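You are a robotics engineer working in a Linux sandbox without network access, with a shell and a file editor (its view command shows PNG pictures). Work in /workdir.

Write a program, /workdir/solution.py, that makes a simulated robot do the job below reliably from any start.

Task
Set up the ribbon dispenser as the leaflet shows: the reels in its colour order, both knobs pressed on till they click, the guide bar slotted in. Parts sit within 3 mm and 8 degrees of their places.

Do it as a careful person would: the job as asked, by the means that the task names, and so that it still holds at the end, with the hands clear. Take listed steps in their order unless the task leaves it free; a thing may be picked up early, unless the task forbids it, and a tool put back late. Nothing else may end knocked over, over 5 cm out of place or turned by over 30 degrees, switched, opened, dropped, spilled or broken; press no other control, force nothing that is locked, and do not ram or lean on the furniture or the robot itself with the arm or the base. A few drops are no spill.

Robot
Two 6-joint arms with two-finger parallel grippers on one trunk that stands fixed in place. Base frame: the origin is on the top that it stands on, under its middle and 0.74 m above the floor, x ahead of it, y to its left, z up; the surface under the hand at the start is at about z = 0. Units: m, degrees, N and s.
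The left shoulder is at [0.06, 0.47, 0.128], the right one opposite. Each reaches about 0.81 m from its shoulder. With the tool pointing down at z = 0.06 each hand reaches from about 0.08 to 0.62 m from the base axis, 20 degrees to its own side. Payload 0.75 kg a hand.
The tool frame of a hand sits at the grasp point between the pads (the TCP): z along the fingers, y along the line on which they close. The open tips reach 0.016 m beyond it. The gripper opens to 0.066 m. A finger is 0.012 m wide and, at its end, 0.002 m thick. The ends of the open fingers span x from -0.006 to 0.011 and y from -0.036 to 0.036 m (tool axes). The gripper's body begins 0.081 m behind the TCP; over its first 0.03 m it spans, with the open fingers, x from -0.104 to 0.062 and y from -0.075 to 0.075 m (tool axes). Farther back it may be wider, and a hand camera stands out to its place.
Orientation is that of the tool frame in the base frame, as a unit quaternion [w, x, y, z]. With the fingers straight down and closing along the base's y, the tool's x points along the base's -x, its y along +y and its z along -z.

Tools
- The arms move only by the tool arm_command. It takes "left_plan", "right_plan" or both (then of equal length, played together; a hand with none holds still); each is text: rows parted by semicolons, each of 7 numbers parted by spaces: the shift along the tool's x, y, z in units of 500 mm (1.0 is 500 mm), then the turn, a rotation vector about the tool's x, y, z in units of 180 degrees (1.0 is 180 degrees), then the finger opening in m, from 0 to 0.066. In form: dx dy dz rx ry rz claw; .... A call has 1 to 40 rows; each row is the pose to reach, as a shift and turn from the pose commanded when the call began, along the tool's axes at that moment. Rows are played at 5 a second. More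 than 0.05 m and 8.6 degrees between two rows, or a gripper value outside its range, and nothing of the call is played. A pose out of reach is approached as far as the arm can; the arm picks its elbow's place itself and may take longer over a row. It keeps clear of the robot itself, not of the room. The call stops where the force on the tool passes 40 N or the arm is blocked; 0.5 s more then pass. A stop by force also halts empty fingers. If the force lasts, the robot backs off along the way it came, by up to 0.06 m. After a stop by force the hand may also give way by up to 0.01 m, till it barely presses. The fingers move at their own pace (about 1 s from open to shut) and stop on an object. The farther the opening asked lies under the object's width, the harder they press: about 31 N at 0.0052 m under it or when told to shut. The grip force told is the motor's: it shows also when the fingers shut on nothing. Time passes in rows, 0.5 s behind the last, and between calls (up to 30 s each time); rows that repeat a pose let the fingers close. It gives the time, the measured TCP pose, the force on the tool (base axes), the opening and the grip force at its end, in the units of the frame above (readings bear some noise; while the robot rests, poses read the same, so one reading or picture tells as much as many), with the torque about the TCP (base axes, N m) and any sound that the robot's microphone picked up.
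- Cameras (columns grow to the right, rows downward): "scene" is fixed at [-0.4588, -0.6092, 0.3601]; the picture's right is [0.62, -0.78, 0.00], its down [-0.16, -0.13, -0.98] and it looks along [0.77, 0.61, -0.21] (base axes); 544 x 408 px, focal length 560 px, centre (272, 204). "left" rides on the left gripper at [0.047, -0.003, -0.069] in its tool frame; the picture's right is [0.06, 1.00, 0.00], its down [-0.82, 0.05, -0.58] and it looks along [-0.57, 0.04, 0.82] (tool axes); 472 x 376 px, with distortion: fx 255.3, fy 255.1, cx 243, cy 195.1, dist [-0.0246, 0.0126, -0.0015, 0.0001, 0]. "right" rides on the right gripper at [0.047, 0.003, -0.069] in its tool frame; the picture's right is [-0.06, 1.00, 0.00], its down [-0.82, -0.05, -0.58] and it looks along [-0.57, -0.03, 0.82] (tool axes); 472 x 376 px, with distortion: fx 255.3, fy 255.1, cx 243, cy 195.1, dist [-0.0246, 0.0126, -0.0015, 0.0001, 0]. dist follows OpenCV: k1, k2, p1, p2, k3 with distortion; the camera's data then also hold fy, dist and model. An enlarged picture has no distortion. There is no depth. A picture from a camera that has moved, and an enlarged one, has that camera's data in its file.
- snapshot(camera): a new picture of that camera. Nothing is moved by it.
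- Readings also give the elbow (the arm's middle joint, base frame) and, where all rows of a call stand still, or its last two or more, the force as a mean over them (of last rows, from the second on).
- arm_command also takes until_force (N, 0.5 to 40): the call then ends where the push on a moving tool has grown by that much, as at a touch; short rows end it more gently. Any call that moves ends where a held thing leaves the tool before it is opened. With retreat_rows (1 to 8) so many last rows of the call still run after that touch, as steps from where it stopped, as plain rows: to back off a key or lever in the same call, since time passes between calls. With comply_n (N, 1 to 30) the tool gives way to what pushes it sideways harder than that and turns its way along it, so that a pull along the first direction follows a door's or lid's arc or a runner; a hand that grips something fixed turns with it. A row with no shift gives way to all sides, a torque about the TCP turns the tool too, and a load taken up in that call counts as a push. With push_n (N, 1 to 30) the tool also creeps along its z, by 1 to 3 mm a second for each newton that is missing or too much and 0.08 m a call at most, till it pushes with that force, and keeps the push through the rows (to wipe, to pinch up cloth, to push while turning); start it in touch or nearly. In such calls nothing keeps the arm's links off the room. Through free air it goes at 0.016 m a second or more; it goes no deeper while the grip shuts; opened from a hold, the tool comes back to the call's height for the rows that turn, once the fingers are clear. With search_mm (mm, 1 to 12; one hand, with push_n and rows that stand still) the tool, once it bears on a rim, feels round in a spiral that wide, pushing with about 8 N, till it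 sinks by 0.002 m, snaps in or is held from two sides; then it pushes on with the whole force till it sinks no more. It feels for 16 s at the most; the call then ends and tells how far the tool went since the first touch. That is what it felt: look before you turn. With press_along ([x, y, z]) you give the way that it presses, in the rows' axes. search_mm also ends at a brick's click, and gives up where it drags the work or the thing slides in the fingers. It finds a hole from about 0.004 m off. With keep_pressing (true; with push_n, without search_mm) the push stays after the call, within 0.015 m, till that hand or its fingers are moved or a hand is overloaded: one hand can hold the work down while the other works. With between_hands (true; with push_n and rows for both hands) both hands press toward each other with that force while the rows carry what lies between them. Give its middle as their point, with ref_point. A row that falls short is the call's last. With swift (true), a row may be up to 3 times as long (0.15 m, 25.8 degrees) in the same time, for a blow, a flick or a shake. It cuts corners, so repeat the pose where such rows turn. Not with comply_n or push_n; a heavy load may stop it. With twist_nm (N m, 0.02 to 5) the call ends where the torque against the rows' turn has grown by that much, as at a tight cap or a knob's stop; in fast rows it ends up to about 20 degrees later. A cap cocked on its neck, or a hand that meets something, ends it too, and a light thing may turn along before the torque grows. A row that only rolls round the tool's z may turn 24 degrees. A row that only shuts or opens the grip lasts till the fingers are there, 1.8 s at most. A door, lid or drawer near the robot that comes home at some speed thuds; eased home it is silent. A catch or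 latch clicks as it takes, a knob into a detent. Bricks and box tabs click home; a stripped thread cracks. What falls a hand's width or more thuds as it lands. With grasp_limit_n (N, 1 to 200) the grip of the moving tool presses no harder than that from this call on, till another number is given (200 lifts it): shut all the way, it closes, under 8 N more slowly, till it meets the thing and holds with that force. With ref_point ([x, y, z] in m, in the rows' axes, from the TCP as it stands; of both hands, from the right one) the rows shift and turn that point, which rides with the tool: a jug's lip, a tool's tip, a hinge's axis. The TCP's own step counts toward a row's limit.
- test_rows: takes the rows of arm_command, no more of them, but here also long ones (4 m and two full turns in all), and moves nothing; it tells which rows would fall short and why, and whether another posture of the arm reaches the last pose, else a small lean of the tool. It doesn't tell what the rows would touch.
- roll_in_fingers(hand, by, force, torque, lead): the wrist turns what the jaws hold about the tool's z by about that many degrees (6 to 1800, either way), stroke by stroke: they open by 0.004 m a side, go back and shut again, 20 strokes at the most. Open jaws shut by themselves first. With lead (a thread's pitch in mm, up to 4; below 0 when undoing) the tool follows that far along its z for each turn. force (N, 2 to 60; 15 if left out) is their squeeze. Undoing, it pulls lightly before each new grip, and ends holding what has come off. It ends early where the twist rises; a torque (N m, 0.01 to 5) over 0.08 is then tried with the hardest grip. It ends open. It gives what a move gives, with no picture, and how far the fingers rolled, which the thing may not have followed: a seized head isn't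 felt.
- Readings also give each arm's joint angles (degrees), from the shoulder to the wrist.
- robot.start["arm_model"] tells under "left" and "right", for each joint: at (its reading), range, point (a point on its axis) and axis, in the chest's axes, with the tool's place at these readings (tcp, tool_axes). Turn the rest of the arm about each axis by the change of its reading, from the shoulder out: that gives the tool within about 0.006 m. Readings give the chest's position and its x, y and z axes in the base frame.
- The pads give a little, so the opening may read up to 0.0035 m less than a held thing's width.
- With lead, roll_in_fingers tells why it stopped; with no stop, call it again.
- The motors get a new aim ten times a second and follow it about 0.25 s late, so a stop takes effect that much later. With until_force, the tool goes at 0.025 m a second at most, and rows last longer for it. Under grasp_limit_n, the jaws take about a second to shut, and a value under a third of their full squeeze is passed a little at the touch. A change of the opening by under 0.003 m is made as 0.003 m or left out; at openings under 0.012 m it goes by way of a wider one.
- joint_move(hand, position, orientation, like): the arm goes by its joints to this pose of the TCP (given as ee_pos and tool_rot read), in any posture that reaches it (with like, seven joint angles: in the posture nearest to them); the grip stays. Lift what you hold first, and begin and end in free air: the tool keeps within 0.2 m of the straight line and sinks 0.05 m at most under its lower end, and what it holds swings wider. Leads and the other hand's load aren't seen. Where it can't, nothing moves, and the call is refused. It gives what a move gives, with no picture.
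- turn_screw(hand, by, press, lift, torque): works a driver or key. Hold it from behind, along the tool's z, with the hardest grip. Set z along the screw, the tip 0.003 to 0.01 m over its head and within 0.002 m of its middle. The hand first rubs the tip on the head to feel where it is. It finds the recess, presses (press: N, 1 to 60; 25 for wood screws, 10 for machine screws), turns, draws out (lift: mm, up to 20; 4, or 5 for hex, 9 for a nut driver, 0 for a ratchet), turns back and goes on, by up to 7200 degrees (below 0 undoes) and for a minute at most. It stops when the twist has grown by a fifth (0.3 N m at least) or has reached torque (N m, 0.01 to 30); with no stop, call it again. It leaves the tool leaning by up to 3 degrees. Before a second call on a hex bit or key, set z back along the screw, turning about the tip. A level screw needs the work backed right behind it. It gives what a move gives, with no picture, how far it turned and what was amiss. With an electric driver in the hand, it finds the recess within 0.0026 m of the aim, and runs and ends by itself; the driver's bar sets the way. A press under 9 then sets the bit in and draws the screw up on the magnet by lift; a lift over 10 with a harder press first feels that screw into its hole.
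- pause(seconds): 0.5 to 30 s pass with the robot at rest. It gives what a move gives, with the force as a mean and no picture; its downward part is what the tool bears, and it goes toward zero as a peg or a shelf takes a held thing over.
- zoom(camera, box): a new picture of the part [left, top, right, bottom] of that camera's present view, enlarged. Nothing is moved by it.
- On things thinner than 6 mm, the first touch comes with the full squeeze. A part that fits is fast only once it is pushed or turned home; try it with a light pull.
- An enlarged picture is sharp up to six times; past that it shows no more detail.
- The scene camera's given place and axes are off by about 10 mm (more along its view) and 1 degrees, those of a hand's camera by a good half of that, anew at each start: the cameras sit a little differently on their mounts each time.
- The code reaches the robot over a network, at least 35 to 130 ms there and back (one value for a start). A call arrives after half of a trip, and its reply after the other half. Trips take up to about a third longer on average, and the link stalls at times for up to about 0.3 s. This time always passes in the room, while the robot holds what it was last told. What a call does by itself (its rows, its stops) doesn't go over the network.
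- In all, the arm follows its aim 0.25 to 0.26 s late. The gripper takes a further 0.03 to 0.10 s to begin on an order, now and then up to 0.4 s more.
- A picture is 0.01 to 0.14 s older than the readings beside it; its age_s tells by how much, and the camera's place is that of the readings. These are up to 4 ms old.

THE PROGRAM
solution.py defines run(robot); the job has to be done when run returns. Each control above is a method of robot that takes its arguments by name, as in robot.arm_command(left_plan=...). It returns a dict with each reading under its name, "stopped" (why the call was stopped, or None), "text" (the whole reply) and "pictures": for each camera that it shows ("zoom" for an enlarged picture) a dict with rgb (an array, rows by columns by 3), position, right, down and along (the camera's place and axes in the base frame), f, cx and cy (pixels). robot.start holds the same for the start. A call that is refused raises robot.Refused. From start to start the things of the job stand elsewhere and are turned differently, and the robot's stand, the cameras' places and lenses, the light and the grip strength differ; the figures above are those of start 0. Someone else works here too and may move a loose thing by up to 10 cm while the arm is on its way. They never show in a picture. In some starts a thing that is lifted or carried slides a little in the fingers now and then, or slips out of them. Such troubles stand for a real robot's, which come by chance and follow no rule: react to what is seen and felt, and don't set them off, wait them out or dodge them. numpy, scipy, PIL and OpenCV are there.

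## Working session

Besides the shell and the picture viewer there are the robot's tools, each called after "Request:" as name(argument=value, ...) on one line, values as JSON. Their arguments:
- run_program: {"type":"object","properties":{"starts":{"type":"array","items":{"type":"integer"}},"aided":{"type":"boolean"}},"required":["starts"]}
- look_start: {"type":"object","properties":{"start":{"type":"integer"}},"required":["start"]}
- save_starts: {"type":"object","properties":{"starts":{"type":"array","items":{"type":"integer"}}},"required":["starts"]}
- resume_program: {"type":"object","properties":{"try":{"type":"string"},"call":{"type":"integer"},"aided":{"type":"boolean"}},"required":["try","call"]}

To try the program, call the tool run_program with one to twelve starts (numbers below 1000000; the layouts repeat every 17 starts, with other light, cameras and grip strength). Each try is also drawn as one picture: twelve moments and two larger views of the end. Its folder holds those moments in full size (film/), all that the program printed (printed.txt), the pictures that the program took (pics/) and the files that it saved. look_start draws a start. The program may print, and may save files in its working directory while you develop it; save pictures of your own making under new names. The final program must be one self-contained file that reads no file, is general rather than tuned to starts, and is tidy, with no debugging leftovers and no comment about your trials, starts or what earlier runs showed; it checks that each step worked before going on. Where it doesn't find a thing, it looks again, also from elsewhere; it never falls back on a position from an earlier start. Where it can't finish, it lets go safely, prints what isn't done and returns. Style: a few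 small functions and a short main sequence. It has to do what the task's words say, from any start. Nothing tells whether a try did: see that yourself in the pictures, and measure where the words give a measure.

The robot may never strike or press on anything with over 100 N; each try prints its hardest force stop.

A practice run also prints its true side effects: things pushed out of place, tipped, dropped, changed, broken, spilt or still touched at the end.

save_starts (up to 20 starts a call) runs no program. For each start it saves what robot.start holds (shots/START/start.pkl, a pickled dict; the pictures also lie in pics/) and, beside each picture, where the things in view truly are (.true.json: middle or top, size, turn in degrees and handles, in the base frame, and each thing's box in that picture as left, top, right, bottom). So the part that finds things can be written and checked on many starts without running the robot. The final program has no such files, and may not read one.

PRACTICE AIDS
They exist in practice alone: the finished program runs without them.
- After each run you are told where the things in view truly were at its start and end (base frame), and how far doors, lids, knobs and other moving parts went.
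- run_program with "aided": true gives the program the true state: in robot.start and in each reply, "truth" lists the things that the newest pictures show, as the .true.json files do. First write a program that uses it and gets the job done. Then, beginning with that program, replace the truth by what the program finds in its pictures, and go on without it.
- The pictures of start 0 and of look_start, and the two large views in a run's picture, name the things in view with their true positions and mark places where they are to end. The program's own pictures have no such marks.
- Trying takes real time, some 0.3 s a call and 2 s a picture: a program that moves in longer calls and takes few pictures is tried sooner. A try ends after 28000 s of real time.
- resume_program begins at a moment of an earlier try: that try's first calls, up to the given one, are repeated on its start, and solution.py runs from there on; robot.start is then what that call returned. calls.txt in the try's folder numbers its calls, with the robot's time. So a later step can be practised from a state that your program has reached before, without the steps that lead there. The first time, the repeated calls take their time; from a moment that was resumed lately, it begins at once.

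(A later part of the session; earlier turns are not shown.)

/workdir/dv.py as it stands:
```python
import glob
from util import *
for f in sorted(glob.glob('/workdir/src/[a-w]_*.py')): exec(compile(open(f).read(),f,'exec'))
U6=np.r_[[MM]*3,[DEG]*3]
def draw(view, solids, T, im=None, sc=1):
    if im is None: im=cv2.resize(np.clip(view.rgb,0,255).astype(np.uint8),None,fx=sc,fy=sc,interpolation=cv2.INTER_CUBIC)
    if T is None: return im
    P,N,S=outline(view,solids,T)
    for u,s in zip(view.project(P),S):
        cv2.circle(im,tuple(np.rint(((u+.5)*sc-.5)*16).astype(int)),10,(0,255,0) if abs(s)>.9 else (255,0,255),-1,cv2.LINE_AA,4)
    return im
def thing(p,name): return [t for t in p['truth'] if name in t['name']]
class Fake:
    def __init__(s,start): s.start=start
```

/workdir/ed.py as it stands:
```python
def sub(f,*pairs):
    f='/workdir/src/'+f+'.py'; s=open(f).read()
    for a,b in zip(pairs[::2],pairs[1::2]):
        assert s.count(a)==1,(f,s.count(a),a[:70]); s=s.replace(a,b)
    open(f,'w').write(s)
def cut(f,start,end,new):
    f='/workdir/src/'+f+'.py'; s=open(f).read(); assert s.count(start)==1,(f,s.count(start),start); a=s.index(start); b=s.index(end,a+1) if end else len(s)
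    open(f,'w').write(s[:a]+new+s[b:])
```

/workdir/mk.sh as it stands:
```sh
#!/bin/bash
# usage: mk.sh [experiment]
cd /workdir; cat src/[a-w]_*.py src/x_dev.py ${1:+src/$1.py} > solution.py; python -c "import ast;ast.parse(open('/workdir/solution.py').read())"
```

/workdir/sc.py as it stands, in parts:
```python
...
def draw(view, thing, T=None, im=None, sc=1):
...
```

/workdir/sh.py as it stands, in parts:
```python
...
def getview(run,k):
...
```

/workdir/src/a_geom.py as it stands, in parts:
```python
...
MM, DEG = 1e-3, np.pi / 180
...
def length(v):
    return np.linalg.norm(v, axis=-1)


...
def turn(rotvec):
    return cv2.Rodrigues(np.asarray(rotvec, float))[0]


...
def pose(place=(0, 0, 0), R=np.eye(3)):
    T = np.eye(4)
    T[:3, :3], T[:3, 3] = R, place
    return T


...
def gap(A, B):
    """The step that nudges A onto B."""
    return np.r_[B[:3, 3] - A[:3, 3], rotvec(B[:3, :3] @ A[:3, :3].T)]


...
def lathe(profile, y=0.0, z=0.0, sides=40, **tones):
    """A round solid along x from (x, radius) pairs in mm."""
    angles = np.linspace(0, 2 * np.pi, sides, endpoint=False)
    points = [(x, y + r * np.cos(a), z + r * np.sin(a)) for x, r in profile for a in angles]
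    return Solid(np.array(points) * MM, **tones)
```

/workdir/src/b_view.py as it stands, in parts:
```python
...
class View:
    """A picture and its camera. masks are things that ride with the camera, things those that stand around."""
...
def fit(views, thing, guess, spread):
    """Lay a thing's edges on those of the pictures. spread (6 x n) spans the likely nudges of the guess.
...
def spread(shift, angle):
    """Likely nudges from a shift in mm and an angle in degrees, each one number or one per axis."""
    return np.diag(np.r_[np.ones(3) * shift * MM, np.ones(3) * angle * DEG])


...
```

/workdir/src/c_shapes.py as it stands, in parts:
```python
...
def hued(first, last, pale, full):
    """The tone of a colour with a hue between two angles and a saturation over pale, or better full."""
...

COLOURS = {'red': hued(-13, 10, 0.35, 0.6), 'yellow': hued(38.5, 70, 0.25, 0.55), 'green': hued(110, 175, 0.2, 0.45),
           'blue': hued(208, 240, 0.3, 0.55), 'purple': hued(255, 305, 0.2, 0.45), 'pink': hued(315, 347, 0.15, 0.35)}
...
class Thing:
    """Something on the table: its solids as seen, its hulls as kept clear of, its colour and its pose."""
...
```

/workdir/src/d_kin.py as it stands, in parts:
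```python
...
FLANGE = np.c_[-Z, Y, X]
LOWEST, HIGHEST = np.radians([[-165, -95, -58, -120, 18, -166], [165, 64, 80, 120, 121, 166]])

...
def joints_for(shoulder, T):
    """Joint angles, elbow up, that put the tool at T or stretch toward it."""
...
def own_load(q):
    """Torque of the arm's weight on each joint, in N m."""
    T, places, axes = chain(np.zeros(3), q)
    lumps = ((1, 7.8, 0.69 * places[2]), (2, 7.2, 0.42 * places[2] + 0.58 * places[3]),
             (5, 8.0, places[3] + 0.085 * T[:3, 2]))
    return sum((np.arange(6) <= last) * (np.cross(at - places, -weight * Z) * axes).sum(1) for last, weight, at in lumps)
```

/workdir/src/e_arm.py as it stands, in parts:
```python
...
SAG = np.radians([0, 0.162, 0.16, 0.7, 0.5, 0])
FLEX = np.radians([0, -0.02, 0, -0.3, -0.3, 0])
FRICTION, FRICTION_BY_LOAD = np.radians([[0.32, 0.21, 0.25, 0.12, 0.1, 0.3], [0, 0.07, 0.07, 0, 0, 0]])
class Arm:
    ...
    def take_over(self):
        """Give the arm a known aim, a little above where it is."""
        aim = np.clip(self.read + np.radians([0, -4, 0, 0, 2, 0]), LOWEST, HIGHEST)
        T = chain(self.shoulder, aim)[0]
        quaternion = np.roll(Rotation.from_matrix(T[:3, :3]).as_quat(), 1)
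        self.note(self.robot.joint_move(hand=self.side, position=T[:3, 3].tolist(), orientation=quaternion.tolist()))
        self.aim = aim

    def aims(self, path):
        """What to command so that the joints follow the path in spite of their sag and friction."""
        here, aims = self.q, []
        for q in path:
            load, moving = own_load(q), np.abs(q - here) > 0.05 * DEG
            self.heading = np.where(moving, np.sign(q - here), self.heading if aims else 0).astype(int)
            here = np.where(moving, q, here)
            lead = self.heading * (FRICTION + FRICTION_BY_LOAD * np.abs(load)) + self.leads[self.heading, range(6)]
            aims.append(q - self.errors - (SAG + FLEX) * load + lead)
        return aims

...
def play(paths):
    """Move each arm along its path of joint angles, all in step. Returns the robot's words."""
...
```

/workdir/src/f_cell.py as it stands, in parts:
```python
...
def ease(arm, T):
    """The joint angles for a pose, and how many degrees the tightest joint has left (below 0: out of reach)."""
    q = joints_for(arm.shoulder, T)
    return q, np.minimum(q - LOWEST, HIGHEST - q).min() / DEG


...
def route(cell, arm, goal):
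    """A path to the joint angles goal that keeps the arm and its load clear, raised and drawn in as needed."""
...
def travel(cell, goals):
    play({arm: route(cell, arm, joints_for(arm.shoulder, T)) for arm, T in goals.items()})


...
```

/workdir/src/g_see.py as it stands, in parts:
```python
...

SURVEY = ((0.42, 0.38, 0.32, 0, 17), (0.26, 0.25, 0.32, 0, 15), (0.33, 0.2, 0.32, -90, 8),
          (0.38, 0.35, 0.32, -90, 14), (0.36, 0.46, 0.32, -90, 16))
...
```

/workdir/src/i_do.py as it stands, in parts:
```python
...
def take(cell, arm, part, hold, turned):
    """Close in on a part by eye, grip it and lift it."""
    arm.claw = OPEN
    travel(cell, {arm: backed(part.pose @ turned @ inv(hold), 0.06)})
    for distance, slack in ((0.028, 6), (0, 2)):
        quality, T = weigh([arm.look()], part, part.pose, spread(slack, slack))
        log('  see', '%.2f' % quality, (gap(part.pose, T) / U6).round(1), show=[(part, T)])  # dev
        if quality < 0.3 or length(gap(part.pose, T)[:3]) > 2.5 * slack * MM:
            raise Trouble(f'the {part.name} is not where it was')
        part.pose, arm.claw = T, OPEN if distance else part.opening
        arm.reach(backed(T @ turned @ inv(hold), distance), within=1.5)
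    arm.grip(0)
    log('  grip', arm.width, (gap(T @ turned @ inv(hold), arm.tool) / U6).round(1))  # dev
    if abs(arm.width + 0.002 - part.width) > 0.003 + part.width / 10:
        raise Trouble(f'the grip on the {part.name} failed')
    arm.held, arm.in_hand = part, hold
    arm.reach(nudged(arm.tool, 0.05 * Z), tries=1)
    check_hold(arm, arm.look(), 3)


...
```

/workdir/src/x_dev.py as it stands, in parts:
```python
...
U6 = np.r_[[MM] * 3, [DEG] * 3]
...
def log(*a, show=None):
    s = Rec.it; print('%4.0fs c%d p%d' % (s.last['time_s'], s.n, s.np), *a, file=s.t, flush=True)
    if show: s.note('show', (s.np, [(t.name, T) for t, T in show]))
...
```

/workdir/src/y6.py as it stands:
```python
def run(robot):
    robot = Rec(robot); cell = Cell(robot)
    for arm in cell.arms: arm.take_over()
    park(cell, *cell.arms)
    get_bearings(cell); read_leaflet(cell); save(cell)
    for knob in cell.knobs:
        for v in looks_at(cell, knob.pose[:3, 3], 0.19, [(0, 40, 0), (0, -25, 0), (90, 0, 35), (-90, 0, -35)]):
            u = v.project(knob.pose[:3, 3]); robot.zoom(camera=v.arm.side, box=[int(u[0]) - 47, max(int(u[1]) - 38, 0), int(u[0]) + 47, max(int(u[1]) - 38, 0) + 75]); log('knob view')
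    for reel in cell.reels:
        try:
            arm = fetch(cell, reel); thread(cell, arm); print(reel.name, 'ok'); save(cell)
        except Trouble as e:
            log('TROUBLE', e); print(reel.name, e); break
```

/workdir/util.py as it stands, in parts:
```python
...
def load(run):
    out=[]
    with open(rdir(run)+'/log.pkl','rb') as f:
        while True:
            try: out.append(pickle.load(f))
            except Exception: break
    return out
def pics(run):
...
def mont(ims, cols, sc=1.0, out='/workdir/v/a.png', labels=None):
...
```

View /workdir/v/a.png

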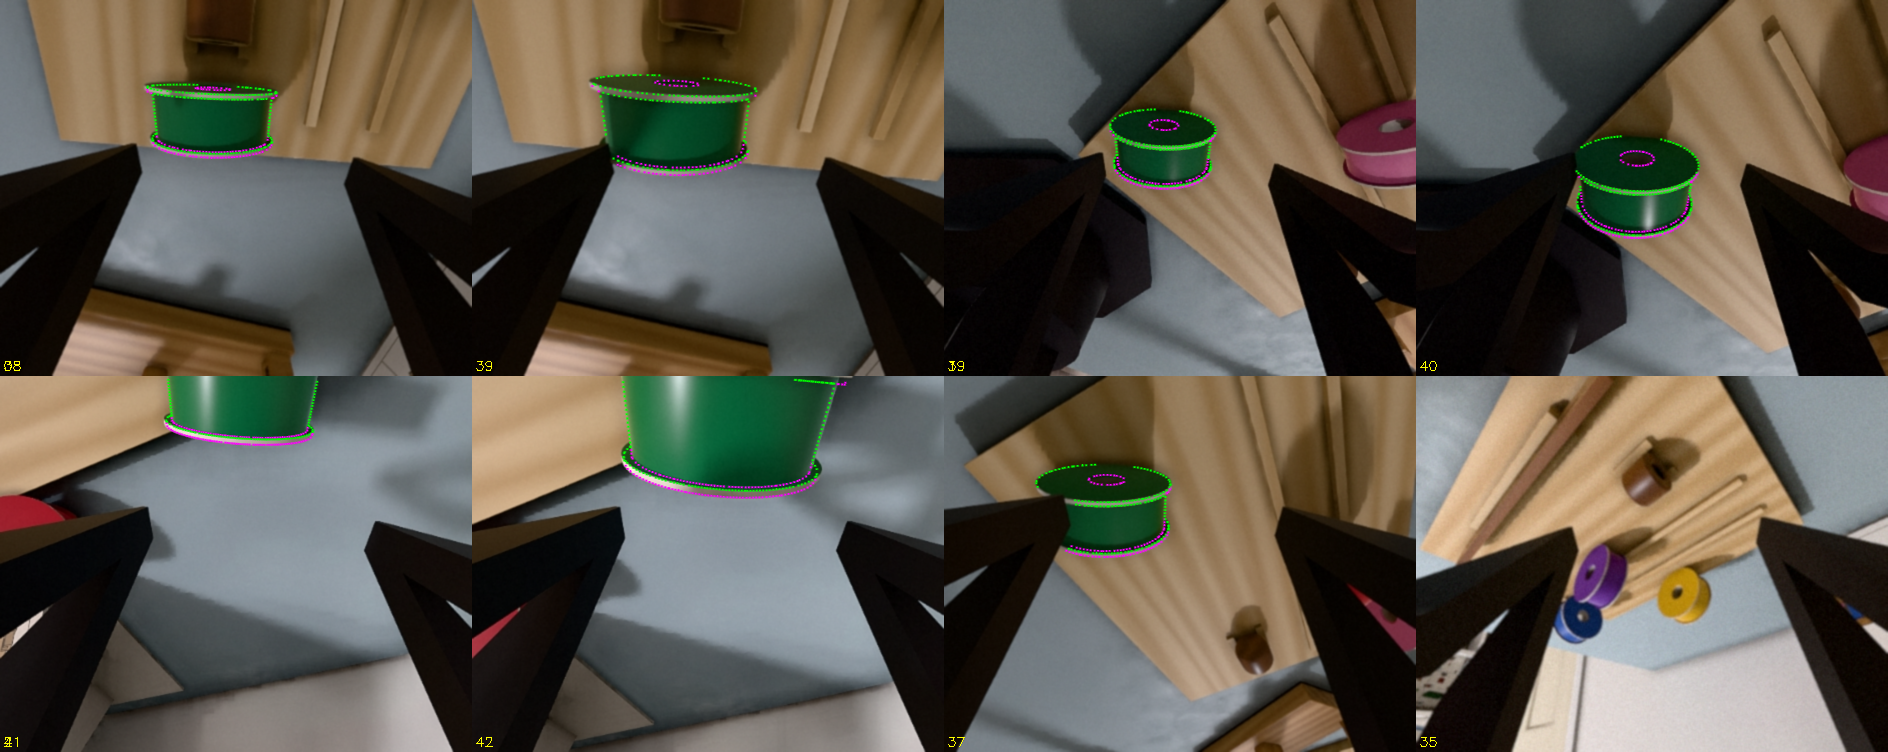

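```bash
cd /workdir && cat > t27.py <<'E'
from sc import *
import sys
run=(int(sys.argv[1]),int(sys.argv[2])); side=sys.argv[3]; A=None
Q=lambda p,q: pose(p,Rotation.from_quat(np.roll(q,-1)).as_matrix())
L=load(run); sh=np.add(L[0][2]['chest position'],L[0][2]['arm_model'][side]['point'][1]); print(sh)
for i,(n,kw,r) in enumerate([l for l in L if l[0]!='note']):
    if n=='joint_move' and kw['hand']==side: A=Q(kw['position'],kw['orientation'])
    elif n=='arm_command' and side+'_plan' in kw:
        row=np.array(kw[side+'_plan'].split(';')[-1].split(),float); A=A@pose(row[:3]*.5,turn(row[3:6]*np.pi))
    else: continue
    M=Q(r[side+'_ee_pos'],r[side+'_tool_rot'])
    print(i,len(kw.get(side+'_plan','').split(';')),(gap(A,M)/U6).round(1),(joints_for(sh,A)/DEG).round(0),r['text'].split('\n')[0][:150])
E
python t27.py 10 12 left
```

```text
[0.0601 0.47   0.1282]
1 1 [  2.3  -4.6 -16.2   1.8   0.9   0. ] [-62.  25. -50.  -0. 114. -62.] time_s: 1.9
3 10 [ 1.3 -1.8 -5.7  0.5  0.8 -0. ] [-26. -20.   2.   0. 107.  19.] time_s: 5.3
4 8 [-0.   1.6 -7.5  1.1  0.4  0. ] [-62.   8. -35.  -0. 113.   1.] time_s: 7.5
6 12 [ 0.2 -2.7 -6.   1.   0.8  0. ] [-49. -21.  -2.  -7.  90.  80.] time_s: 11.4
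8 13 [ 1.1  1.  -7.7  0.9  0.2  0.4] [-99.   7. -23.  35.  98. 108.] time_s: 14.8
10 20 [ 1.1 -3.  -8.3  1.4  0.6 -0.8] [-60.  -7.  -6.  -7.  94.   4.] time_s: 19.6
11 20 [ 1.8 -1.3 -6.6  0.9  0.6 -0.4] [-25. -18.   9. -45.  90. -89.] time_s: 24.2
13 14 [ 0.7 -0.6 -7.9  1.   0.2  0.6] [-86.  18. -48.   6. 117. -77.] time_s: 27.8
15 11 [ 0.4 -2.6 -2.2  0.5  0.9  0.2] [-26. -20.   2.  -0. 107.  19.] time_s: 30.8
31 10 [ 13.8  -4.8 -10.4  -1.   -4.   -0.5] [-12.  18. -42.  -4. 131. -17.] time_s: 61.8
34 8 [ 18.5  -5.4 -20.6  -0.4  -3.6   0. ] [-41.  -4. -13. -11. 118. -48.] time_s: 64.2
37 16 [ 15.3  -2.3 -14.5  -0.5  -3.6   0.8] [-48.  12. -34.   7. 118.  43.] time_s: 68.2
40 6 [ 16.8  -7.4 -14.8  -0.7  -3.4  -0.1] [-27.   1. -20.  14. 114.  65.] time_s: 70.1
43 5 [ 16.5  -5.5 -15.7  -1.   -3.5   0.1] [-12.  -9.  -7.  17. 109.  80.] time_s: 71.9
46 10 [ 17.5  -3.9 -18.7  -0.5  -3.8  -0. ] [-27. -20.   2.   0. 108.  16.] time_s: 99.1
50 8 [ 28.2  -6.2 -20.   -0.2  -4.    0.2] [-47. -37.  53.  -1.  51.   1.] time_s: 108.3
53 12 [ 28.7  -4.3 -14.2  -0.5  -3.8   0. ] [-48.  33. -22.   1. 121.  -2.] time_s: 111.4
56 18 [ 29.1  -5.7 -23.4   0.2  -3.7   0.4] [ -71.   -6.   24.   18.   79. -119.] time_s: 115.8
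59 20 [ 24.9  -5.5 -23.2   0.3  -3.1   0.1] [-39.  -3.  21.  -6.  78.  52.] time_s: 120.6
60 9 [ 23.6  -6.6 -21.2   0.   -2.8   0.1] [-28.  -3.  20. -17.  79. 113.] time_s: 122.9
63 16 [ 14.9  -5.8 -22.4  -0.6  -3.   -0.5] [-26. -20.   1.   1. 108.  16.] time_s: 126.9
78 9 [29.8 -8.4 -8.1 -0.9 -4.  -0.5] [-17.   4.  20.   2.  70.   1.] time_s: 150.9
80 5 [33.6 -6.  -6.7 -1.1 -4.1  0.1] [-19.   5.  24.   4.  63.  -1.] time_s: 152.6
81 4 [ 33.3  -5.1 -14.   -0.6  -3.3   0.5] [-19.   5.  24.   4.  63.  -0.] time_s: 154.0
82 4 [ 32.2  -4.9 -14.5  -0.5  -3.4   0.4] [-19.   5.  24.   4.  64.  -0.] time_s: 155.4
84 5 [ 34.1 -10.   -6.6  -0.9  -4.   -0. ] [-18.   7.  27.   3.  57.   1.] time_s: 157.1
85 4 [ 34.5  -6.7 -12.3  -0.7  -3.3   0.4] [-19.   7.  27.   3.  58.   1.] time_s: 158.5
86 4 [ 33.4  -9.  -14.6  -0.7  -3.4  -0.4] [-18.   7.  27.   3.  58.   1.] time_s: 159.9
87 2 [ 32.2  -8.8 -14.5  -0.6  -3.1  -0.2] [-18.   7.  27.   3.  58.   1.] time_s: 161.6
```

```bash
cd /workdir && cat > /tmp/e.py <<'E'
from ed import *
sub('d_kin','np.radians([[-165, -95, -58, -120, 18, -166], [165, 64, 80, 120, 121, 166]])','np.radians([[-165, -95, -58, -120, 18, -170], [165, 64, 80, 120, 122, 170]])')
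sub('e_arm','aims.append(q - self.errors - (SAG + FLEX) * load + lead)','aims.append(np.clip(q - self.errors - (SAG + FLEX) * load + lead, LOWEST - 2 * DEG, HIGHEST + 2 * DEG))')
sub('f_cell','np.minimum(q - LOWEST, HIGHEST - q).min()','np.minimum(q - arm.errors - LOWEST, HIGHEST - q + arm.errors).min()',
'''    play({arm: route(cell, arm, joints_for(arm.shoulder, T)) for arm, T in goals.items()})
''','''    paths = {arm: route(cell, arm, joints_for(arm.shoulder, T)) for arm, T in goals.items()}
    play(paths)
    for arm, path in paths.items():
        if np.abs(arm.aim + SAG * own_load(arm.q) - arm.read).max() > 1.8 * DEG:
            log('RESYNC', arm.side, ((arm.aim + SAG * own_load(arm.q) - arm.read) / DEG).round(1))  # dev
            arm.take_over()
            play({arm: path[-1:]})
''')
sub('g_see','(0.42, 0.38, 0.32, 0, 17)','(0.42, 0.38, 0.31, 0, 12)')
sub('c_shapes','hued(110, 175','hued(85, 175')
sub('i_do','if quality < 0.3 or length(gap(part.pose, T)[:3]) > 2.5 * slack * MM','if quality < 0.22 or length(gap(part.pose, T)[:3]) > 2.5 * slack * MM')
E
PYTHONPATH=. python /tmp/e.py; python -c "
from util import *
ims=[p['rgb'] for s in (0,5,12) for p in pics((10,s)) if p['zoom']]
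print(ims[0].shape); mont(ims,6,300/ims[0].shape[1])
p=[p for p in pics((10,0)) if p['zoom']][0]; print({k:v for k,v in p.items() if k not in ('rgb','read','truth')})
print(load((10,0))[0][2]['arm_model']['left']['range'])"
```

```text
(376, 472, 3)
{'position': array([ 0.205 , -0.2557,  0.1584]), 'right': array([-0.8709,  0.4808, -0.1025]), 'down': array([0.1618, 0.4773, 0.8637]), 'along': array([ 0.4642,  0.7355, -0.4935]), 'f': 1267.6, 'cx': 31.1, 'cy': 700.0, 'age_s': 0.032, 'cam': 'right', 'zoom': True, 'tag': None}
[[-175.0, 175.0], [-104.0, 70.0], [0.0, 0.0], [2.0, 178.0], [-175.0, 175.0], [-105.0, 126.0], [-175.0, 175.0]]
```

View /workdir/v/a.png

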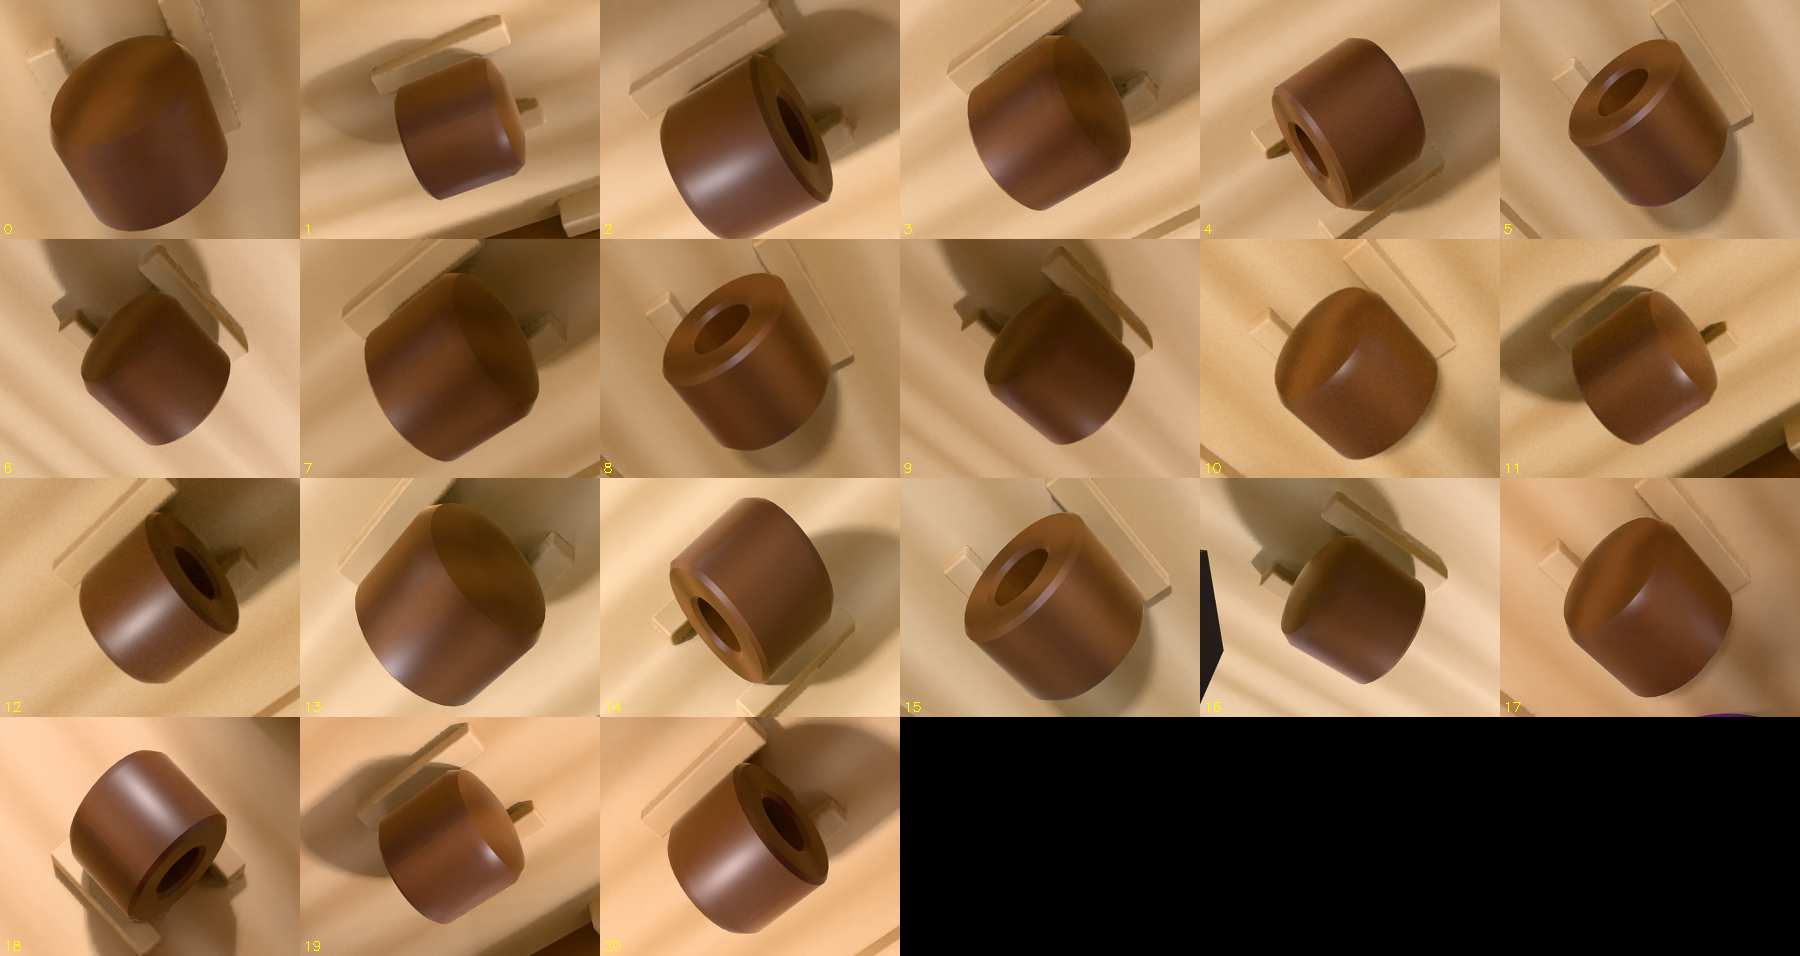

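```bash
cd /workdir && cat > t28.py <<'E'
from sh import *
D=[]
for s in (0,5,12,6):
    run=(10,s); P=pics(run)
    for k,p in enumerate(P):
        if p['zoom']:
            v,_=getview(run,k-1); z=View(p,v.camera,v.masks,[],[x[1]['gains'] for n,kw,x in load(run) if n=='note' and kw=='view' and x[0]==k-1][0])
            kn=min([t for t in v.things if t.name=='knob'],key=lambda t:length(t.pose[:3,3]-v.eye)); y=kn.pose[1,3]
            D.append((z,pose(kn.pose[:3,3],turn(Z*-np.sign(y)*np.pi/2)),s,y>0))
def K(a=3,r=12,c=1,h=6.5,L=11.5): 
    S=[lathe([(-L,r),(a-L,14),(L-c,14),(L,14-c)]),lathe([(0,h),(L+.05,h)],sides=20,tone=.5)]; return Thing('k',S,brown,S[:1])
k=K(); D=[(z,fit([z],k,fit([z],k,T,spread(4,5))[1],spread(2,3))[1],s,y) for z,T,s,y in D]
def sc(**kw): k=K(**kw); return round(np.mean([fit([z],k,T,spread(1,2))[0] for z,T,*_ in D]),3)
for kw in [{},dict(a=2),dict(a=4),dict(r=11),dict(r=11.5),dict(r=12.5),dict(c=.6),dict(c=1.4),dict(h=6.2),dict(h=7),dict(L=11.25),dict(L=11.75)]: print(kw,sc(**kw))
print([(round(fit([z],k,T,spread(2,3))[0],2).item(),round(fit([z],k,T@pose(R=turn(Z*np.pi)),spread(2,3))[0],2).item()) for z,T,*_ in D])
mont([draw(z,k,T) for z,T,*_ in D[:12]],4,.9)
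E
python t28.py; sed -i '/for knob in cell.knobs/,+2d' src/y6.py; ./mk.sh y6
```

```text
{} 0.486
{'a': 2} 0.535
{'a': 4} 0.473
{'r': 11} 0.556
{'r': 11.5} 0.566
{'r': 12.5} 0.461
{'c': 0.6} 0.457
{'c': 1.4} 0.53
{'h': 6.2} 0.487
{'h': 7} 0.493
{'L': 11.25} 0.526
{'L': 11.75} 0.457
[(0.51, 0.38), (0.52, 0.46), (0.61, 0.5), (0.44, 0.43), (0.7, 0.51), (0.55, 0.4), (0.47, 0.45), (0.47, 0.44), (0.54, 0.39), (0.38, 0.37), (0.52, 0.45), (0.48, 0.44), (0.53, 0.37), (0.45, 0.37), (0.6, 0.43), (0.58, 0.4), (0.38, 0.36), (0.52, 0.42), (0.6, 0.45), (0.5, 0.45), (0.54, 0.4), (0.46, 0.34), (0.32, 0.29), (0.49, 0.32), (0.28, 0.28), (0.45, 0.42), (0.45, 0.36)]
```

Request:
run_program(starts=[0,5,12], aided=true)

```text
start 0: the program ran to its end; ended at 311 s after 204 calls; force stops 0; side effects: none; picture: runs/011_start0/film.png
truly, at the start (base frame, m): dispenser stand middle [0.293, 0.051, 0.051], turned -88.0 degrees; ribbon reel middle [0.375, 0.477, 0.042], turned 132.0 degrees; ribbon reel middle [0.377, -0.143, 0.042], turned -49.0 degrees; ribbon reel middle [0.237, 0.474, 0.042], turned -138.0 degrees; ribbon reel middle [0.3, -0.414, 0.011], turned 129.0 degrees; ribbon reel middle [0.329, 0.387, 0.043], turned -107.0 degrees; ribbon reel middle [0.358, -0.264, 0.042], turned 176.0 degrees; guide bar middle [0.184, -0.219, 0.028], turned -95.0 degrees; end knob middle [0.257, 0.294, 0.029], turned -2.0 degrees; end knob middle [0.245, -0.154, 0.029], turned 175.0 degrees; ribbon dispenser leaflet middle [0.519, 0.061, 0.133], turned -91.0 degrees; reel and bar board middle [0.263, -0.226, 0.013], turned -95.0 degrees; reel board middle [0.284, 0.363, 0.01], turned -93.0 degrees
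truly, at the end (base frame, m): dispenser stand middle [0.293, 0.051, 0.051], turned -88.0 degrees; ribbon reel middle [0.364, 0.555, 0.011], turned -21.0 degrees; ribbon reel middle [0.306, 0.096, 0.083], turned 92.0 degrees; ribbon reel middle [0.307, 0.074, 0.083], turned 92.0 degrees; ribbon reel middle [0.309, 0.029, 0.083], turned 92.0 degrees; ribbon reel middle [0.309, 0.007, 0.083], turned 92.0 degrees; ribbon reel middle [0.357, -0.278, 0.042], turned 176.0 degrees; guide bar middle [0.184, -0.219, 0.028], turned -95.0 degrees; end knob middle [0.257, 0.294, 0.029], turned -2.0 degrees; end knob middle [0.245, -0.154, 0.029], turned 175.0 degrees; reel board middle [0.284, 0.363, 0.01], turned -93.0 degrees; reel and bar board middle [0.263, -0.226, 0.013], turned -95.0 degrees; ribbon dispenser leaflet middle [0.519, 0.061, 0.133], turned -91.0 degrees
green reel ok
blue reel ok
yellow reel ok
pink reel ok
red reel the red reel is not where it was

start 5: the program ran to its end; ended at 241 s after 148 calls; force stops 0; side effects: none; picture: runs/011_start5/film.png
truly, at the start (base frame, m): dispenser stand middle [0.253, -0.005, 0.051], turned 26.0 degrees; ribbon reel middle [0.383, 0.297, 0.044], turned 27.0 degrees; ribbon reel middle [0.4, -0.285, 0.042], turned -1.0 degrees; ribbon reel middle [0.295, 0.395, 0.042], turned -124.0 degrees; ribbon reel middle [0.349, -0.401, 0.042], turned 88.0 degrees; ribbon reel middle [0.419, 0.224, 0.042], turned 159.0 degrees; ribbon reel middle [0.317, -0.314, 0.042], turned -178.0 degrees; guide bar middle [0.227, -0.288, 0.028], turned -92.0 degrees; end knob middle [0.307, 0.23, 0.029], turned -5.0 degrees; end knob middle [0.284, -0.22, 0.029], turned 178.0 degrees; reel and bar board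 middle [0.307, -0.291, 0.013], turned -92.0 degrees; reel board middle [0.338, 0.297, 0.01], turned -95.0 degrees
truly, at the end (base frame, m): dispenser stand middle [0.254, -0.006, 0.051], turned 25.0 degrees; ribbon reel middle [0.383, 0.297, 0.044], turned 27.0 degrees; ribbon reel middle [0.207, -0.012, 0.083], turned 25.0 degrees; ribbon reel middle [0.227, -0.002, 0.083], turned -155.0 degrees; ribbon reel middle [0.267, 0.017, 0.083], turned 25.0 degrees; ribbon reel middle [0.424, 0.237, 0.042], turned 159.0 degrees; ribbon reel middle [0.317, -0.314, 0.042], turned -178.0 degrees; guide bar middle [0.227, -0.288, 0.028], turned -92.0 degrees; end knob middle [0.307, 0.23, 0.029], turned -5.0 degrees; end knob middle [0.284, -0.22, 0.029], turned 178.0 degrees; reel board middle [0.338, 0.297, 0.01], turned -95.0 degrees; ribbon dispenser leaflet middle [0.58, -0.001, 0.133], turned -90.0 degrees; reel and bar board middle [0.306, -0.291, 0.013], turned -92.0 degrees
green reel ok
blue reel ok
yellow reel ok
pink reel the pink reel is not where it was

start 12: the program ran to its end; ended at 232 s after 185 calls; force stops 0; side effects: ribbons blue is still touched; picture: runs/011_start12/film.png
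truly, at the start (base frame, m): dispenser stand middle [0.225, 0.028, 0.051], turned 47.0 degrees; ribbon reel middle [0.416, 0.237, 0.024], turned 149.0 degrees; ribbon reel middle [0.37, -0.266, 0.042], turned -99.0 degrees; ribbon reel middle [0.384, 0.372, 0.041], turned -22.0 degrees; ribbon reel middle [0.367, -0.377, 0.042], turned -42.0 degrees; ribbon reel middle [0.246, 0.436, 0.042], turned -46.0 degrees; ribbon reel middle [0.268, -0.159, 0.042], turned 62.0 degrees; guide bar middle [0.198, -0.287, 0.028], turned -87.0 degrees; end knob middle [0.256, 0.242, 0.029], turned 1.0 degrees; end knob middle [0.25, -0.216, 0.029], turned -178.0 degrees; reel and bar board middle [0.278, -0.284, 0.013], turned -87.0 degrees; ribbon dispenser leaflet middle [0.525, 0.015, 0.133], turned -90.0 degrees; reel board middle [0.28, 0.312, 0.01], turned -89.0 degrees
truly, at the end (base frame, m): dispenser stand middle [0.216, 0.012, 0.051], turned 45.0 degrees; ribbon reel middle [0.416, 0.237, 0.024], turned 149.0 degrees; ribbon reel middle [0.363, -0.265, 0.042], turned -98.0 degrees; ribbon reel middle [0.19, 0.007, 0.083], turned 45.0 degrees; ribbon reel middle [0.28, 0.1, 0.087], turned 45.0 degrees; ribbon reel middle [0.246, 0.436, 0.042], turned -46.0 degrees; ribbon reel middle [0.262, -0.154, 0.041], turned 62.0 degrees; guide bar middle [0.198, -0.287, 0.028], turned -87.0 degrees; end knob middle [0.256, 0.242, 0.029], turned 1.0 degrees; end knob middle [0.25, -0.216, 0.029], turned -178.0 degrees; reel board middle [0.28, 0.312, 0.01], turned -89.0 degrees; ribbon dispenser leaflet middle [0.525, 0.015, 0.133], turned -90.0 degrees; reel and bar board middle [0.278, -0.284, 0.013], turned -87.0 degrees
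green reel ok
blue reel the blue reel did not go onto the rod
```

```bash
cd /workdir && sed -n '12,48p' runs/011_start5/log.txt; tail -n 4 runs/011_start5/log.txt; echo; sed -n '/move blue/,$p' runs/011_start12/log.txt | head -50
```

```text
 108s c49 p24 SAVE
 108s c49 p24 move green reel left cost -0.9 pitch 0 False
 115s c52 p25   see 0.46 [ 1.8 -1.2 -3.   1.6 -1.4 -0.3]
 117s c54 p26   see 0.45 [ 0.1  0.   0.6 -0.4 -0.5  0.1]
 120s c56 p26   grip 0.051 [-0.9  0.6  0.3 -0.2  0.3  0. ]
 122s c58 p27   hold 0.55 [ 0.8  0.2 -0.1  2.4  0.1 -0.1]
 127s c60 p28   hold 0.58 [ 0.   0.  -0.   1.4 -0.   0.1]
 127s c60 p28   stand 0.68 [ 0.4 -1.5  0.1 -0.3  0.9 -0.2]
 127s c60 p28   off [98.6 55.5  1. ]
 129s c62 p29   hold 0.58 [ 0.  0. -0.  1. -0. -0.]
 129s c62 p29   stand 0.66 [ 0.4 -0.3  0.5  0.  -0.   0. ]
 129s c62 p29   off [95.4  0.1  0.3]
 132s c66 p30   hold 0.58 [ 0.   0.  -0.   0.5  0.  -0. ]
 132s c66 p30   stand 0.60 [ 0.2  0.4 -0.1  0.  -0.1  0. ]
 132s c66 p30   off [90.4  0.1  0. ]
 135s c68 p31   hold 0.57 [-0.  -0.   0.   0.7 -0.   0. ]
 135s c68 p31   stand 0.57 [ 0.   0.1  0.1  0.1 -0.1  0.1]
 135s c68 p31   off [76.4  0.8  0.3]
 137s c70 p32   hold 0.56 [ 0.   0.  -0.   0.1 -0.   0. ]
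 137s c70 p32   stand 0.93 [ 0.  -0.   0.4  0.1 -0.2  0.1]
 137s c70 p32   off [45.5  0.4  0.4]
 139s c72 p33   hold 0.53 [-0.  -0.   0.  -0.2  0.1 -0. ]
 139s c72 p33   stand 0.63 [ 0.2 -0.  -0.6 -0.  -0.   0. ]
 139s c72 p33   off [14.   0.9  0.3]
 141s c74 p34   hold 0.56 [ 0.1  0.  -0.1 -0.1  0.1  0. ]
 141s c74 p34   stand 0.49 [-0.2 -0.2 -0.2 -0.2  0.2  0.1]
 141s c74 p34   off [0.2 0.4 0.4]
 144s c76 p34 SAVE
 144s c76 p34 move blue reel right cost -0.6 pitch -10 False
 155s c80 p35   see 0.31 [ 0.6 -0.6 -0.9  0.9  2.7 -0.5]
 158s c83 p36   see 0.37 [ 0.2  0.2  1.9 -0.4 -0.2  0.6]
 163s c87 p36   grip 0.0506 [-0.6  0.1  0.2 -0.   0.2  0. ]
 165s c89 p37   hold 0.43 [ 2.5  0.1 -1.6  1.3  1.7  0.9]
 176s c93 p38   hold 0.57 [0.  0.  0.  1.6 0.4 0.2]
 176s c93 p38   stand 0.58 [-0.9  1.7 -0.9  0.5 -0.7 -0.2]
 176s c93 p38   off [88.8 59.4  0.4]
 178s c95 p39   hold 0.56 [ 0.   0.  -0.1 -0.3  0.  -0. ]
 231s c144 p57 SAVE
 231s c144 p57 move pink reel left cost -0.7 pitch 0 False
 241s c148 p58   see 0.37 [ 6.1 14.1 -0.9  3.1  5.   1.3]
 241s c148 p58 TROUBLE the pink reel is not where it was

 153s c96 p40 move blue reel right cost -0.3 pitch -20 False
 161s c99 p41   see 0.58 [-0.6 -0.1  1.4 -1.9  0.6  0.1]
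 165s c103 p42   see 0.59 [ 0.  -0.1 -0.2 -0.5  0.2 -0.1]
 168s c105 p42   grip 0.0522 [ 0.3 -0.5 -0.9 -0.   0.  -0.2]
 170s c107 p43   hold 0.54 [ 2.1  0.5  0.1 -7.4 -0.  -2.6]
 173s c109 p44   hold 0.60 [-0.1 -0.  -0.1 -0.  -0.2 -0. ]
 173s c109 p44   stand 0.67 [-0.7 -0.6  0.1 -0.   0.1 -0.1]
 173s c109 p44   off [82.2 57.8  0.3]
 176s c112 p45   hold 0.59 [ 0.1 -0.1 -0.   3.5  0.1  1.3]
 176s c112 p45   stand 0.79 [-0.4 -0.2  0.6  0.2 -0.3 -0.2]
 176s c112 p45   off [94.8  2.   0.1]
 179s c116 p46   hold 0.57 [ 0.  -0.  -0.  -0.1  0.   0. ]
 179s c116 p46   stand 0.80 [ 0.1 -0.2 -0.3  0.1 -0.   0.1]
 179s c116 p46   off [87.6  1.1  0.2]
 183s c120 p47   hold 0.57 [ 0.   0.  -0.  -0.2  0.  -0.1]
 183s c120 p47   stand 0.79 [ 0.   0.1  0.1 -0.  -0.1 -0. ]
 183s c120 p47   off [86.7  4.7  0.1]
 186s c124 p48   hold 0.57 [-0.   0.  -0.  -0.1 -0.1 -0. ]
 186s c124 p48   stand 0.80 [ 0.2  0.3  0.3  0.1 -0.1 -0. ]
 186s c124 p48   off [88.2  3.1  0.4]
 189s c128 p49   hold 0.58 [ 0.  -0.  -0.  -0.3  0.1 -0.1]
 189s c128 p49   stand 0.80 [-0.2 -0.1 -0.1  0.  -0.   0. ]
 189s c128 p49   off [88.4  2.2  0.6]
 190s c130 p50   hold 0.59 [-0.   0.  -0.   1.  -0.   0.4]
 190s c130 p50   stand 0.80 [ 0.2  0.   0.1 -0.   0.   0. ]
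 190s c130 p50   off [86.5  1.7  0.1]
 193s c134 p51   hold 0.56 [-0.   0.  -0.  -0.1 -0.  -0. ]
 193s c134 p51   stand 0.79 [-0.   0.1 -0.   0.  -0.1 -0. ]
 193s c134 p51   off [86.4  2.5  0.2]
 195s c136 p52   hold 0.62 [ 0.   0.  -0.  -1.8  0.  -0.7]
 195s c136 p52   stand 0.79 [-2.  -4.4 -0.   0.1 -0.  -0.4]
 195s c136 p52   off [85.7  2.9  0.5]
 196s c138 p53   hold 0.59 [ 0.   0.1  0.  -0.9  0.1 -0.3]
 196s c138 p53   stand 0.79 [-0.9 -0.6 -0.2 -0.  -0.  -0. ]
 196s c138 p53   off [94.4  4.   0.3]
 199s c142 p54   hold 0.56 [ 0.  -0.1 -0.   0.8 -0.   0.3]
 199s c142 p54   stand 0.79 [ 0.1 -0.4 -0.  -0.1  0.1 -0. ]
 199s c142 p54   off [87.   2.6  0.1]
 202s c146 p55   hold 0.59 [-0.  -0.  -0.   0.5 -0.   0.2]
 202s c146 p55   stand 0.78 [ 0.   0.1  0.1 -0.   0.   0. ]
 202s c146 p55   off [88.2  3.   0.5]
 205s c149 p56   hold 0.61 [ 0.   0.   0.  -0.5  0.  -0.2]
 205s c149 p56   stand 0.79 [ 0.1 -0.  -0.  -0.   0.   0. ]
 205s c149 p56   off [87.5  2.   0.3]
 206s c151 p57   hold 0.57 [ 0.   0.  -0.   0.7  0.1  0.3]
 206s c151 p57   stand 0.79 [-0.2  0.1 -0.1 -0.  -0.  -0. ]
 206s c151 p57   off [86.9  2.5  0.4]
 209s c155 p58   hold 0.61 [ 0.  -0.1 -0.  -0.5 -0.1 -0.2]
 209s c155 p58   stand 0.80 [ 0.1  0.  -0.  -0.   0.   0. ]
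 209s c155 p58   off [86.5  2.3  0.1]
```

```bash
cd /workdir && cat > t27.py <<'E'
from sc import *
import sys
Q=lambda p,q: pose(p,Rotation.from_quat(np.roll(q,-1)).as_matrix())
def calls(run,side):
    L=load(run); sh=np.add(L[0][2]['chest position'],L[0][2]['arm_model'][side]['point'][1]); A=None; prev=None
    for i,(n,kw,r) in enumerate([l for l in L if l[0]!='note']):
        if n=='joint_move' and kw['hand']==side: A=Q(kw['position'],kw['orientation']); R=[A]
        elif n=='arm_command' and side+'_plan' in kw:
            rows=[np.array(x.split(),float) for x in kw[side+'_plan'].split(';')]; R=[A@pose(row[:3]*.5,turn(row[3:6]*np.pi)) for row in rows]; A=R[-1]
        else: continue
        M=Q(r[side+'_ee_pos'],r[side+'_tool_rot']); q=joints_for(sh,M)
        yield i,np.array([joints_for(sh,T) for T in R]),q if prev is None else prev,q,r
        prev=q
        if r['stopped']: A=M
if __name__=='__main__':
    run=(int(sys.argv[1]),int(sys.argv[2])); side=sys.argv[3]
    for i,R,q0,q,r in calls(run,side):
        if int(sys.argv[4])<=i<=int(sys.argv[5]):
            S=SAG*own_load(q); f=lambda v:' '.join('%5.2f'%x for x in v/DEG)
            print(i,len(R),'pre',f(R[max(-3,-len(R))]+S-q0),'| cmd',f(R[-1]+S-q0),'| moved',f(q-q0),'| lag',f(R[-1]+S-q),r[side+'_force'])
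            last=q
    print((last/DEG).round(0),own_load(last),(FRICTION+FRICTION_BY_LOAD*abs(own_load(last)))/DEG)
E
python t27.py 11 12 right 109 135
```

```text
110 6 pre -0.37  3.83  3.92 -0.00 -6.49  0.46 | cmd -0.43  4.77  4.37 -0.08 -7.84  0.48 | moved -0.37  4.09  4.45  0.09 -7.72 -0.06 | lag -0.06  0.68 -0.08 -0.17 -0.12  0.53 [-6.0, -15.2, -1.4]
111 2 pre  0.47 -1.06 -1.01 -0.20 -0.14  0.61 | cmd  0.47 -1.06 -1.01 -0.20 -0.14  0.61 | moved  0.18  0.05 -1.13 -0.19  0.34  0.29 | lag  0.28 -1.11  0.13 -0.01 -0.48  0.32 [0.4, -2.2, -5.3]
113 2 pre  1.76 -1.44  0.95 -4.34  1.16  2.32 | cmd  1.76 -1.44  0.95 -4.34  1.16  2.32 | moved  1.62 -0.60  0.43 -4.31  1.06  1.99 | lag  0.14 -0.83  0.52 -0.03  0.10  0.33 [6.7, 20.6, 0.4]
114 2 pre -0.33  0.91  0.59  0.04  0.14 -0.00 | cmd -0.33  0.91  0.59  0.04  0.14 -0.00 | moved -0.04  0.05  1.03  0.02 -0.57 -0.04 | lag -0.29  0.86 -0.44  0.02  0.71  0.04 [0.0, 1.3, 0.5]
115 2 pre -0.31  0.04 -1.10  0.02  0.92  0.04 | cmd -0.31  0.04 -1.10  0.02  0.92  0.04 | moved -0.08 -0.07 -0.58 -0.22  0.90  0.07 | lag -0.23  0.11 -0.52  0.24  0.02 -0.03 [-3.6, -7.8, -2.3]
117 2 pre -0.25 -1.10  0.54  0.38 -0.82 -0.43 | cmd -0.25 -1.10  0.54  0.38 -0.82 -0.43 | moved -0.06 -0.33  0.20  0.41 -0.64 -0.08 | lag -0.19 -0.77  0.34 -0.03 -0.18 -0.35 [3.3, 14.8, -1.4]
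118 2 pre  0.04  0.95  0.41 -0.12  0.01 -0.37 | cmd  0.04  0.95  0.41 -0.12  0.01 -0.37 | moved  0.01  0.14  0.91 -0.11 -0.38 -0.23 | lag  0.04  0.82 -0.50 -0.00  0.40 -0.15 [3.0, 9.2, 1.8]
119 2 pre  0.04 -0.02 -1.05  0.07  0.54  0.48 | cmd  0.04 -0.02 -1.05  0.07  0.54  0.48 | moved  0.03 -0.04  0.06  0.05 -0.10  0.13 | lag  0.01  0.03 -1.11  0.02  0.65  0.36 [2.7, 6.9, -1.1]
121 2 pre -0.24 -1.03 -1.00  0.19  0.58 -0.22 | cmd -0.24 -1.03 -1.00  0.19  0.58 -0.22 | moved -0.04 -0.62  0.12  0.16 -0.00  0.01 | lag -0.20 -0.42 -1.12  0.03  0.58 -0.23 [-0.8, 2.8, -5.2]
122 2 pre  0.02  1.27 -1.28  0.01  0.66  0.02 | cmd  0.02  1.27 -1.28  0.01  0.66  0.02 | moved -0.03  0.07 -0.31  0.03  0.40 -0.06 | lag  0.05  1.20 -0.97 -0.02  0.26  0.08 [-4.0, -14.2, -0.9]
123 2 pre  0.27  1.32 -1.03 -0.02 -0.31  0.42 | cmd  0.27  1.32 -1.03 -0.02 -0.31  0.42 | moved  0.02  0.03  0.09 -0.03 -0.62  0.00 | lag  0.25  1.29 -1.13  0.01  0.31  0.42 [-4.2, -13.7, -0.7]
125 2 pre -0.18  0.09  0.16  0.05  0.47 -0.08 | cmd -0.18  0.09  0.16  0.05  0.47 -0.08 | moved -0.00  0.04  0.51  0.09 -0.13  0.04 | lag -0.17  0.05 -0.35 -0.04  0.60 -0.13 [4.4, 13.7, 1.4]
126 2 pre  0.04  0.05 -1.28 -0.10  0.68  0.48 | cmd  0.04  0.05 -1.28 -0.10  0.68  0.48 | moved -0.00  0.01 -0.57 -0.19  0.90  0.26 | lag  0.04  0.04 -0.71  0.09 -0.22  0.22 [-2.5, -9.2, -4.7]
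127 2 pre  0.04  0.04  0.22  0.14 -0.67 -0.35 | cmd  0.04  0.04  0.22  0.14 -0.67 -0.35 | moved  0.04 -0.02  0.18 -0.06 -0.97  0.05 | lag  0.01  0.05  0.05  0.20  0.30 -0.40 [4.6, 13.9, 0.5]
129 2 pre -0.27 -0.84  0.37  0.56  0.30 -0.57 | cmd -0.27 -0.84  0.37  0.56  0.30 -0.57 | moved -0.04  0.14 -0.25  0.23  0.76 -0.09 | lag -0.23 -0.97  0.62  0.33 -0.46 -0.48 [1.4, 8.1, -2.0]
131 2 pre  0.27  1.29 -1.23 -0.77  0.31  0.12 | cmd  0.27  1.29 -1.23 -0.77  0.31  0.12 | moved  0.01  0.27 -0.50 -0.75  0.01 -0.05 | lag  0.25  1.02 -0.74 -0.02  0.31  0.17 [-5.0, -16.9, -1.9]
132 2 pre  0.48 -0.03  0.32 -0.02  0.39  0.49 | cmd  0.48 -0.03  0.32 -0.02  0.39  0.49 | moved  0.34  0.17 -0.31 -0.12  0.33  0.35 | lag  0.14 -0.19  0.63  0.11  0.06  0.14 [4.8, 13.1, 1.3]
133 2 pre -0.30 -1.00  0.75  0.25 -0.05 -0.51 | cmd -0.30 -1.00  0.75  0.25 -0.05 -0.51 | moved -0.04 -0.07  0.09  0.12  0.38 -0.04 | lag -0.26 -0.93  0.66  0.12 -0.43 -0.47 [1.6, 7.6, -3.4]
135 5 pre  0.56 -3.00  4.54 -0.23 -2.16  0.81 | cmd  0.61 -3.67  5.78 -0.29 -2.77  0.91 | moved  0.02 -2.60  4.48 -0.40 -2.69  0.61 | lag  0.59 -1.07  1.31  0.11 -0.08  0.30 [8.6, 21.0, 1.0]
[  71.   43.  -37.   -5.   62. -155.] [ 0.      8.9739  3.8894  0.0563  0.2549 -0.    ] [0.32   0.8382 0.5223 0.12   0.1    0.3   ]
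```

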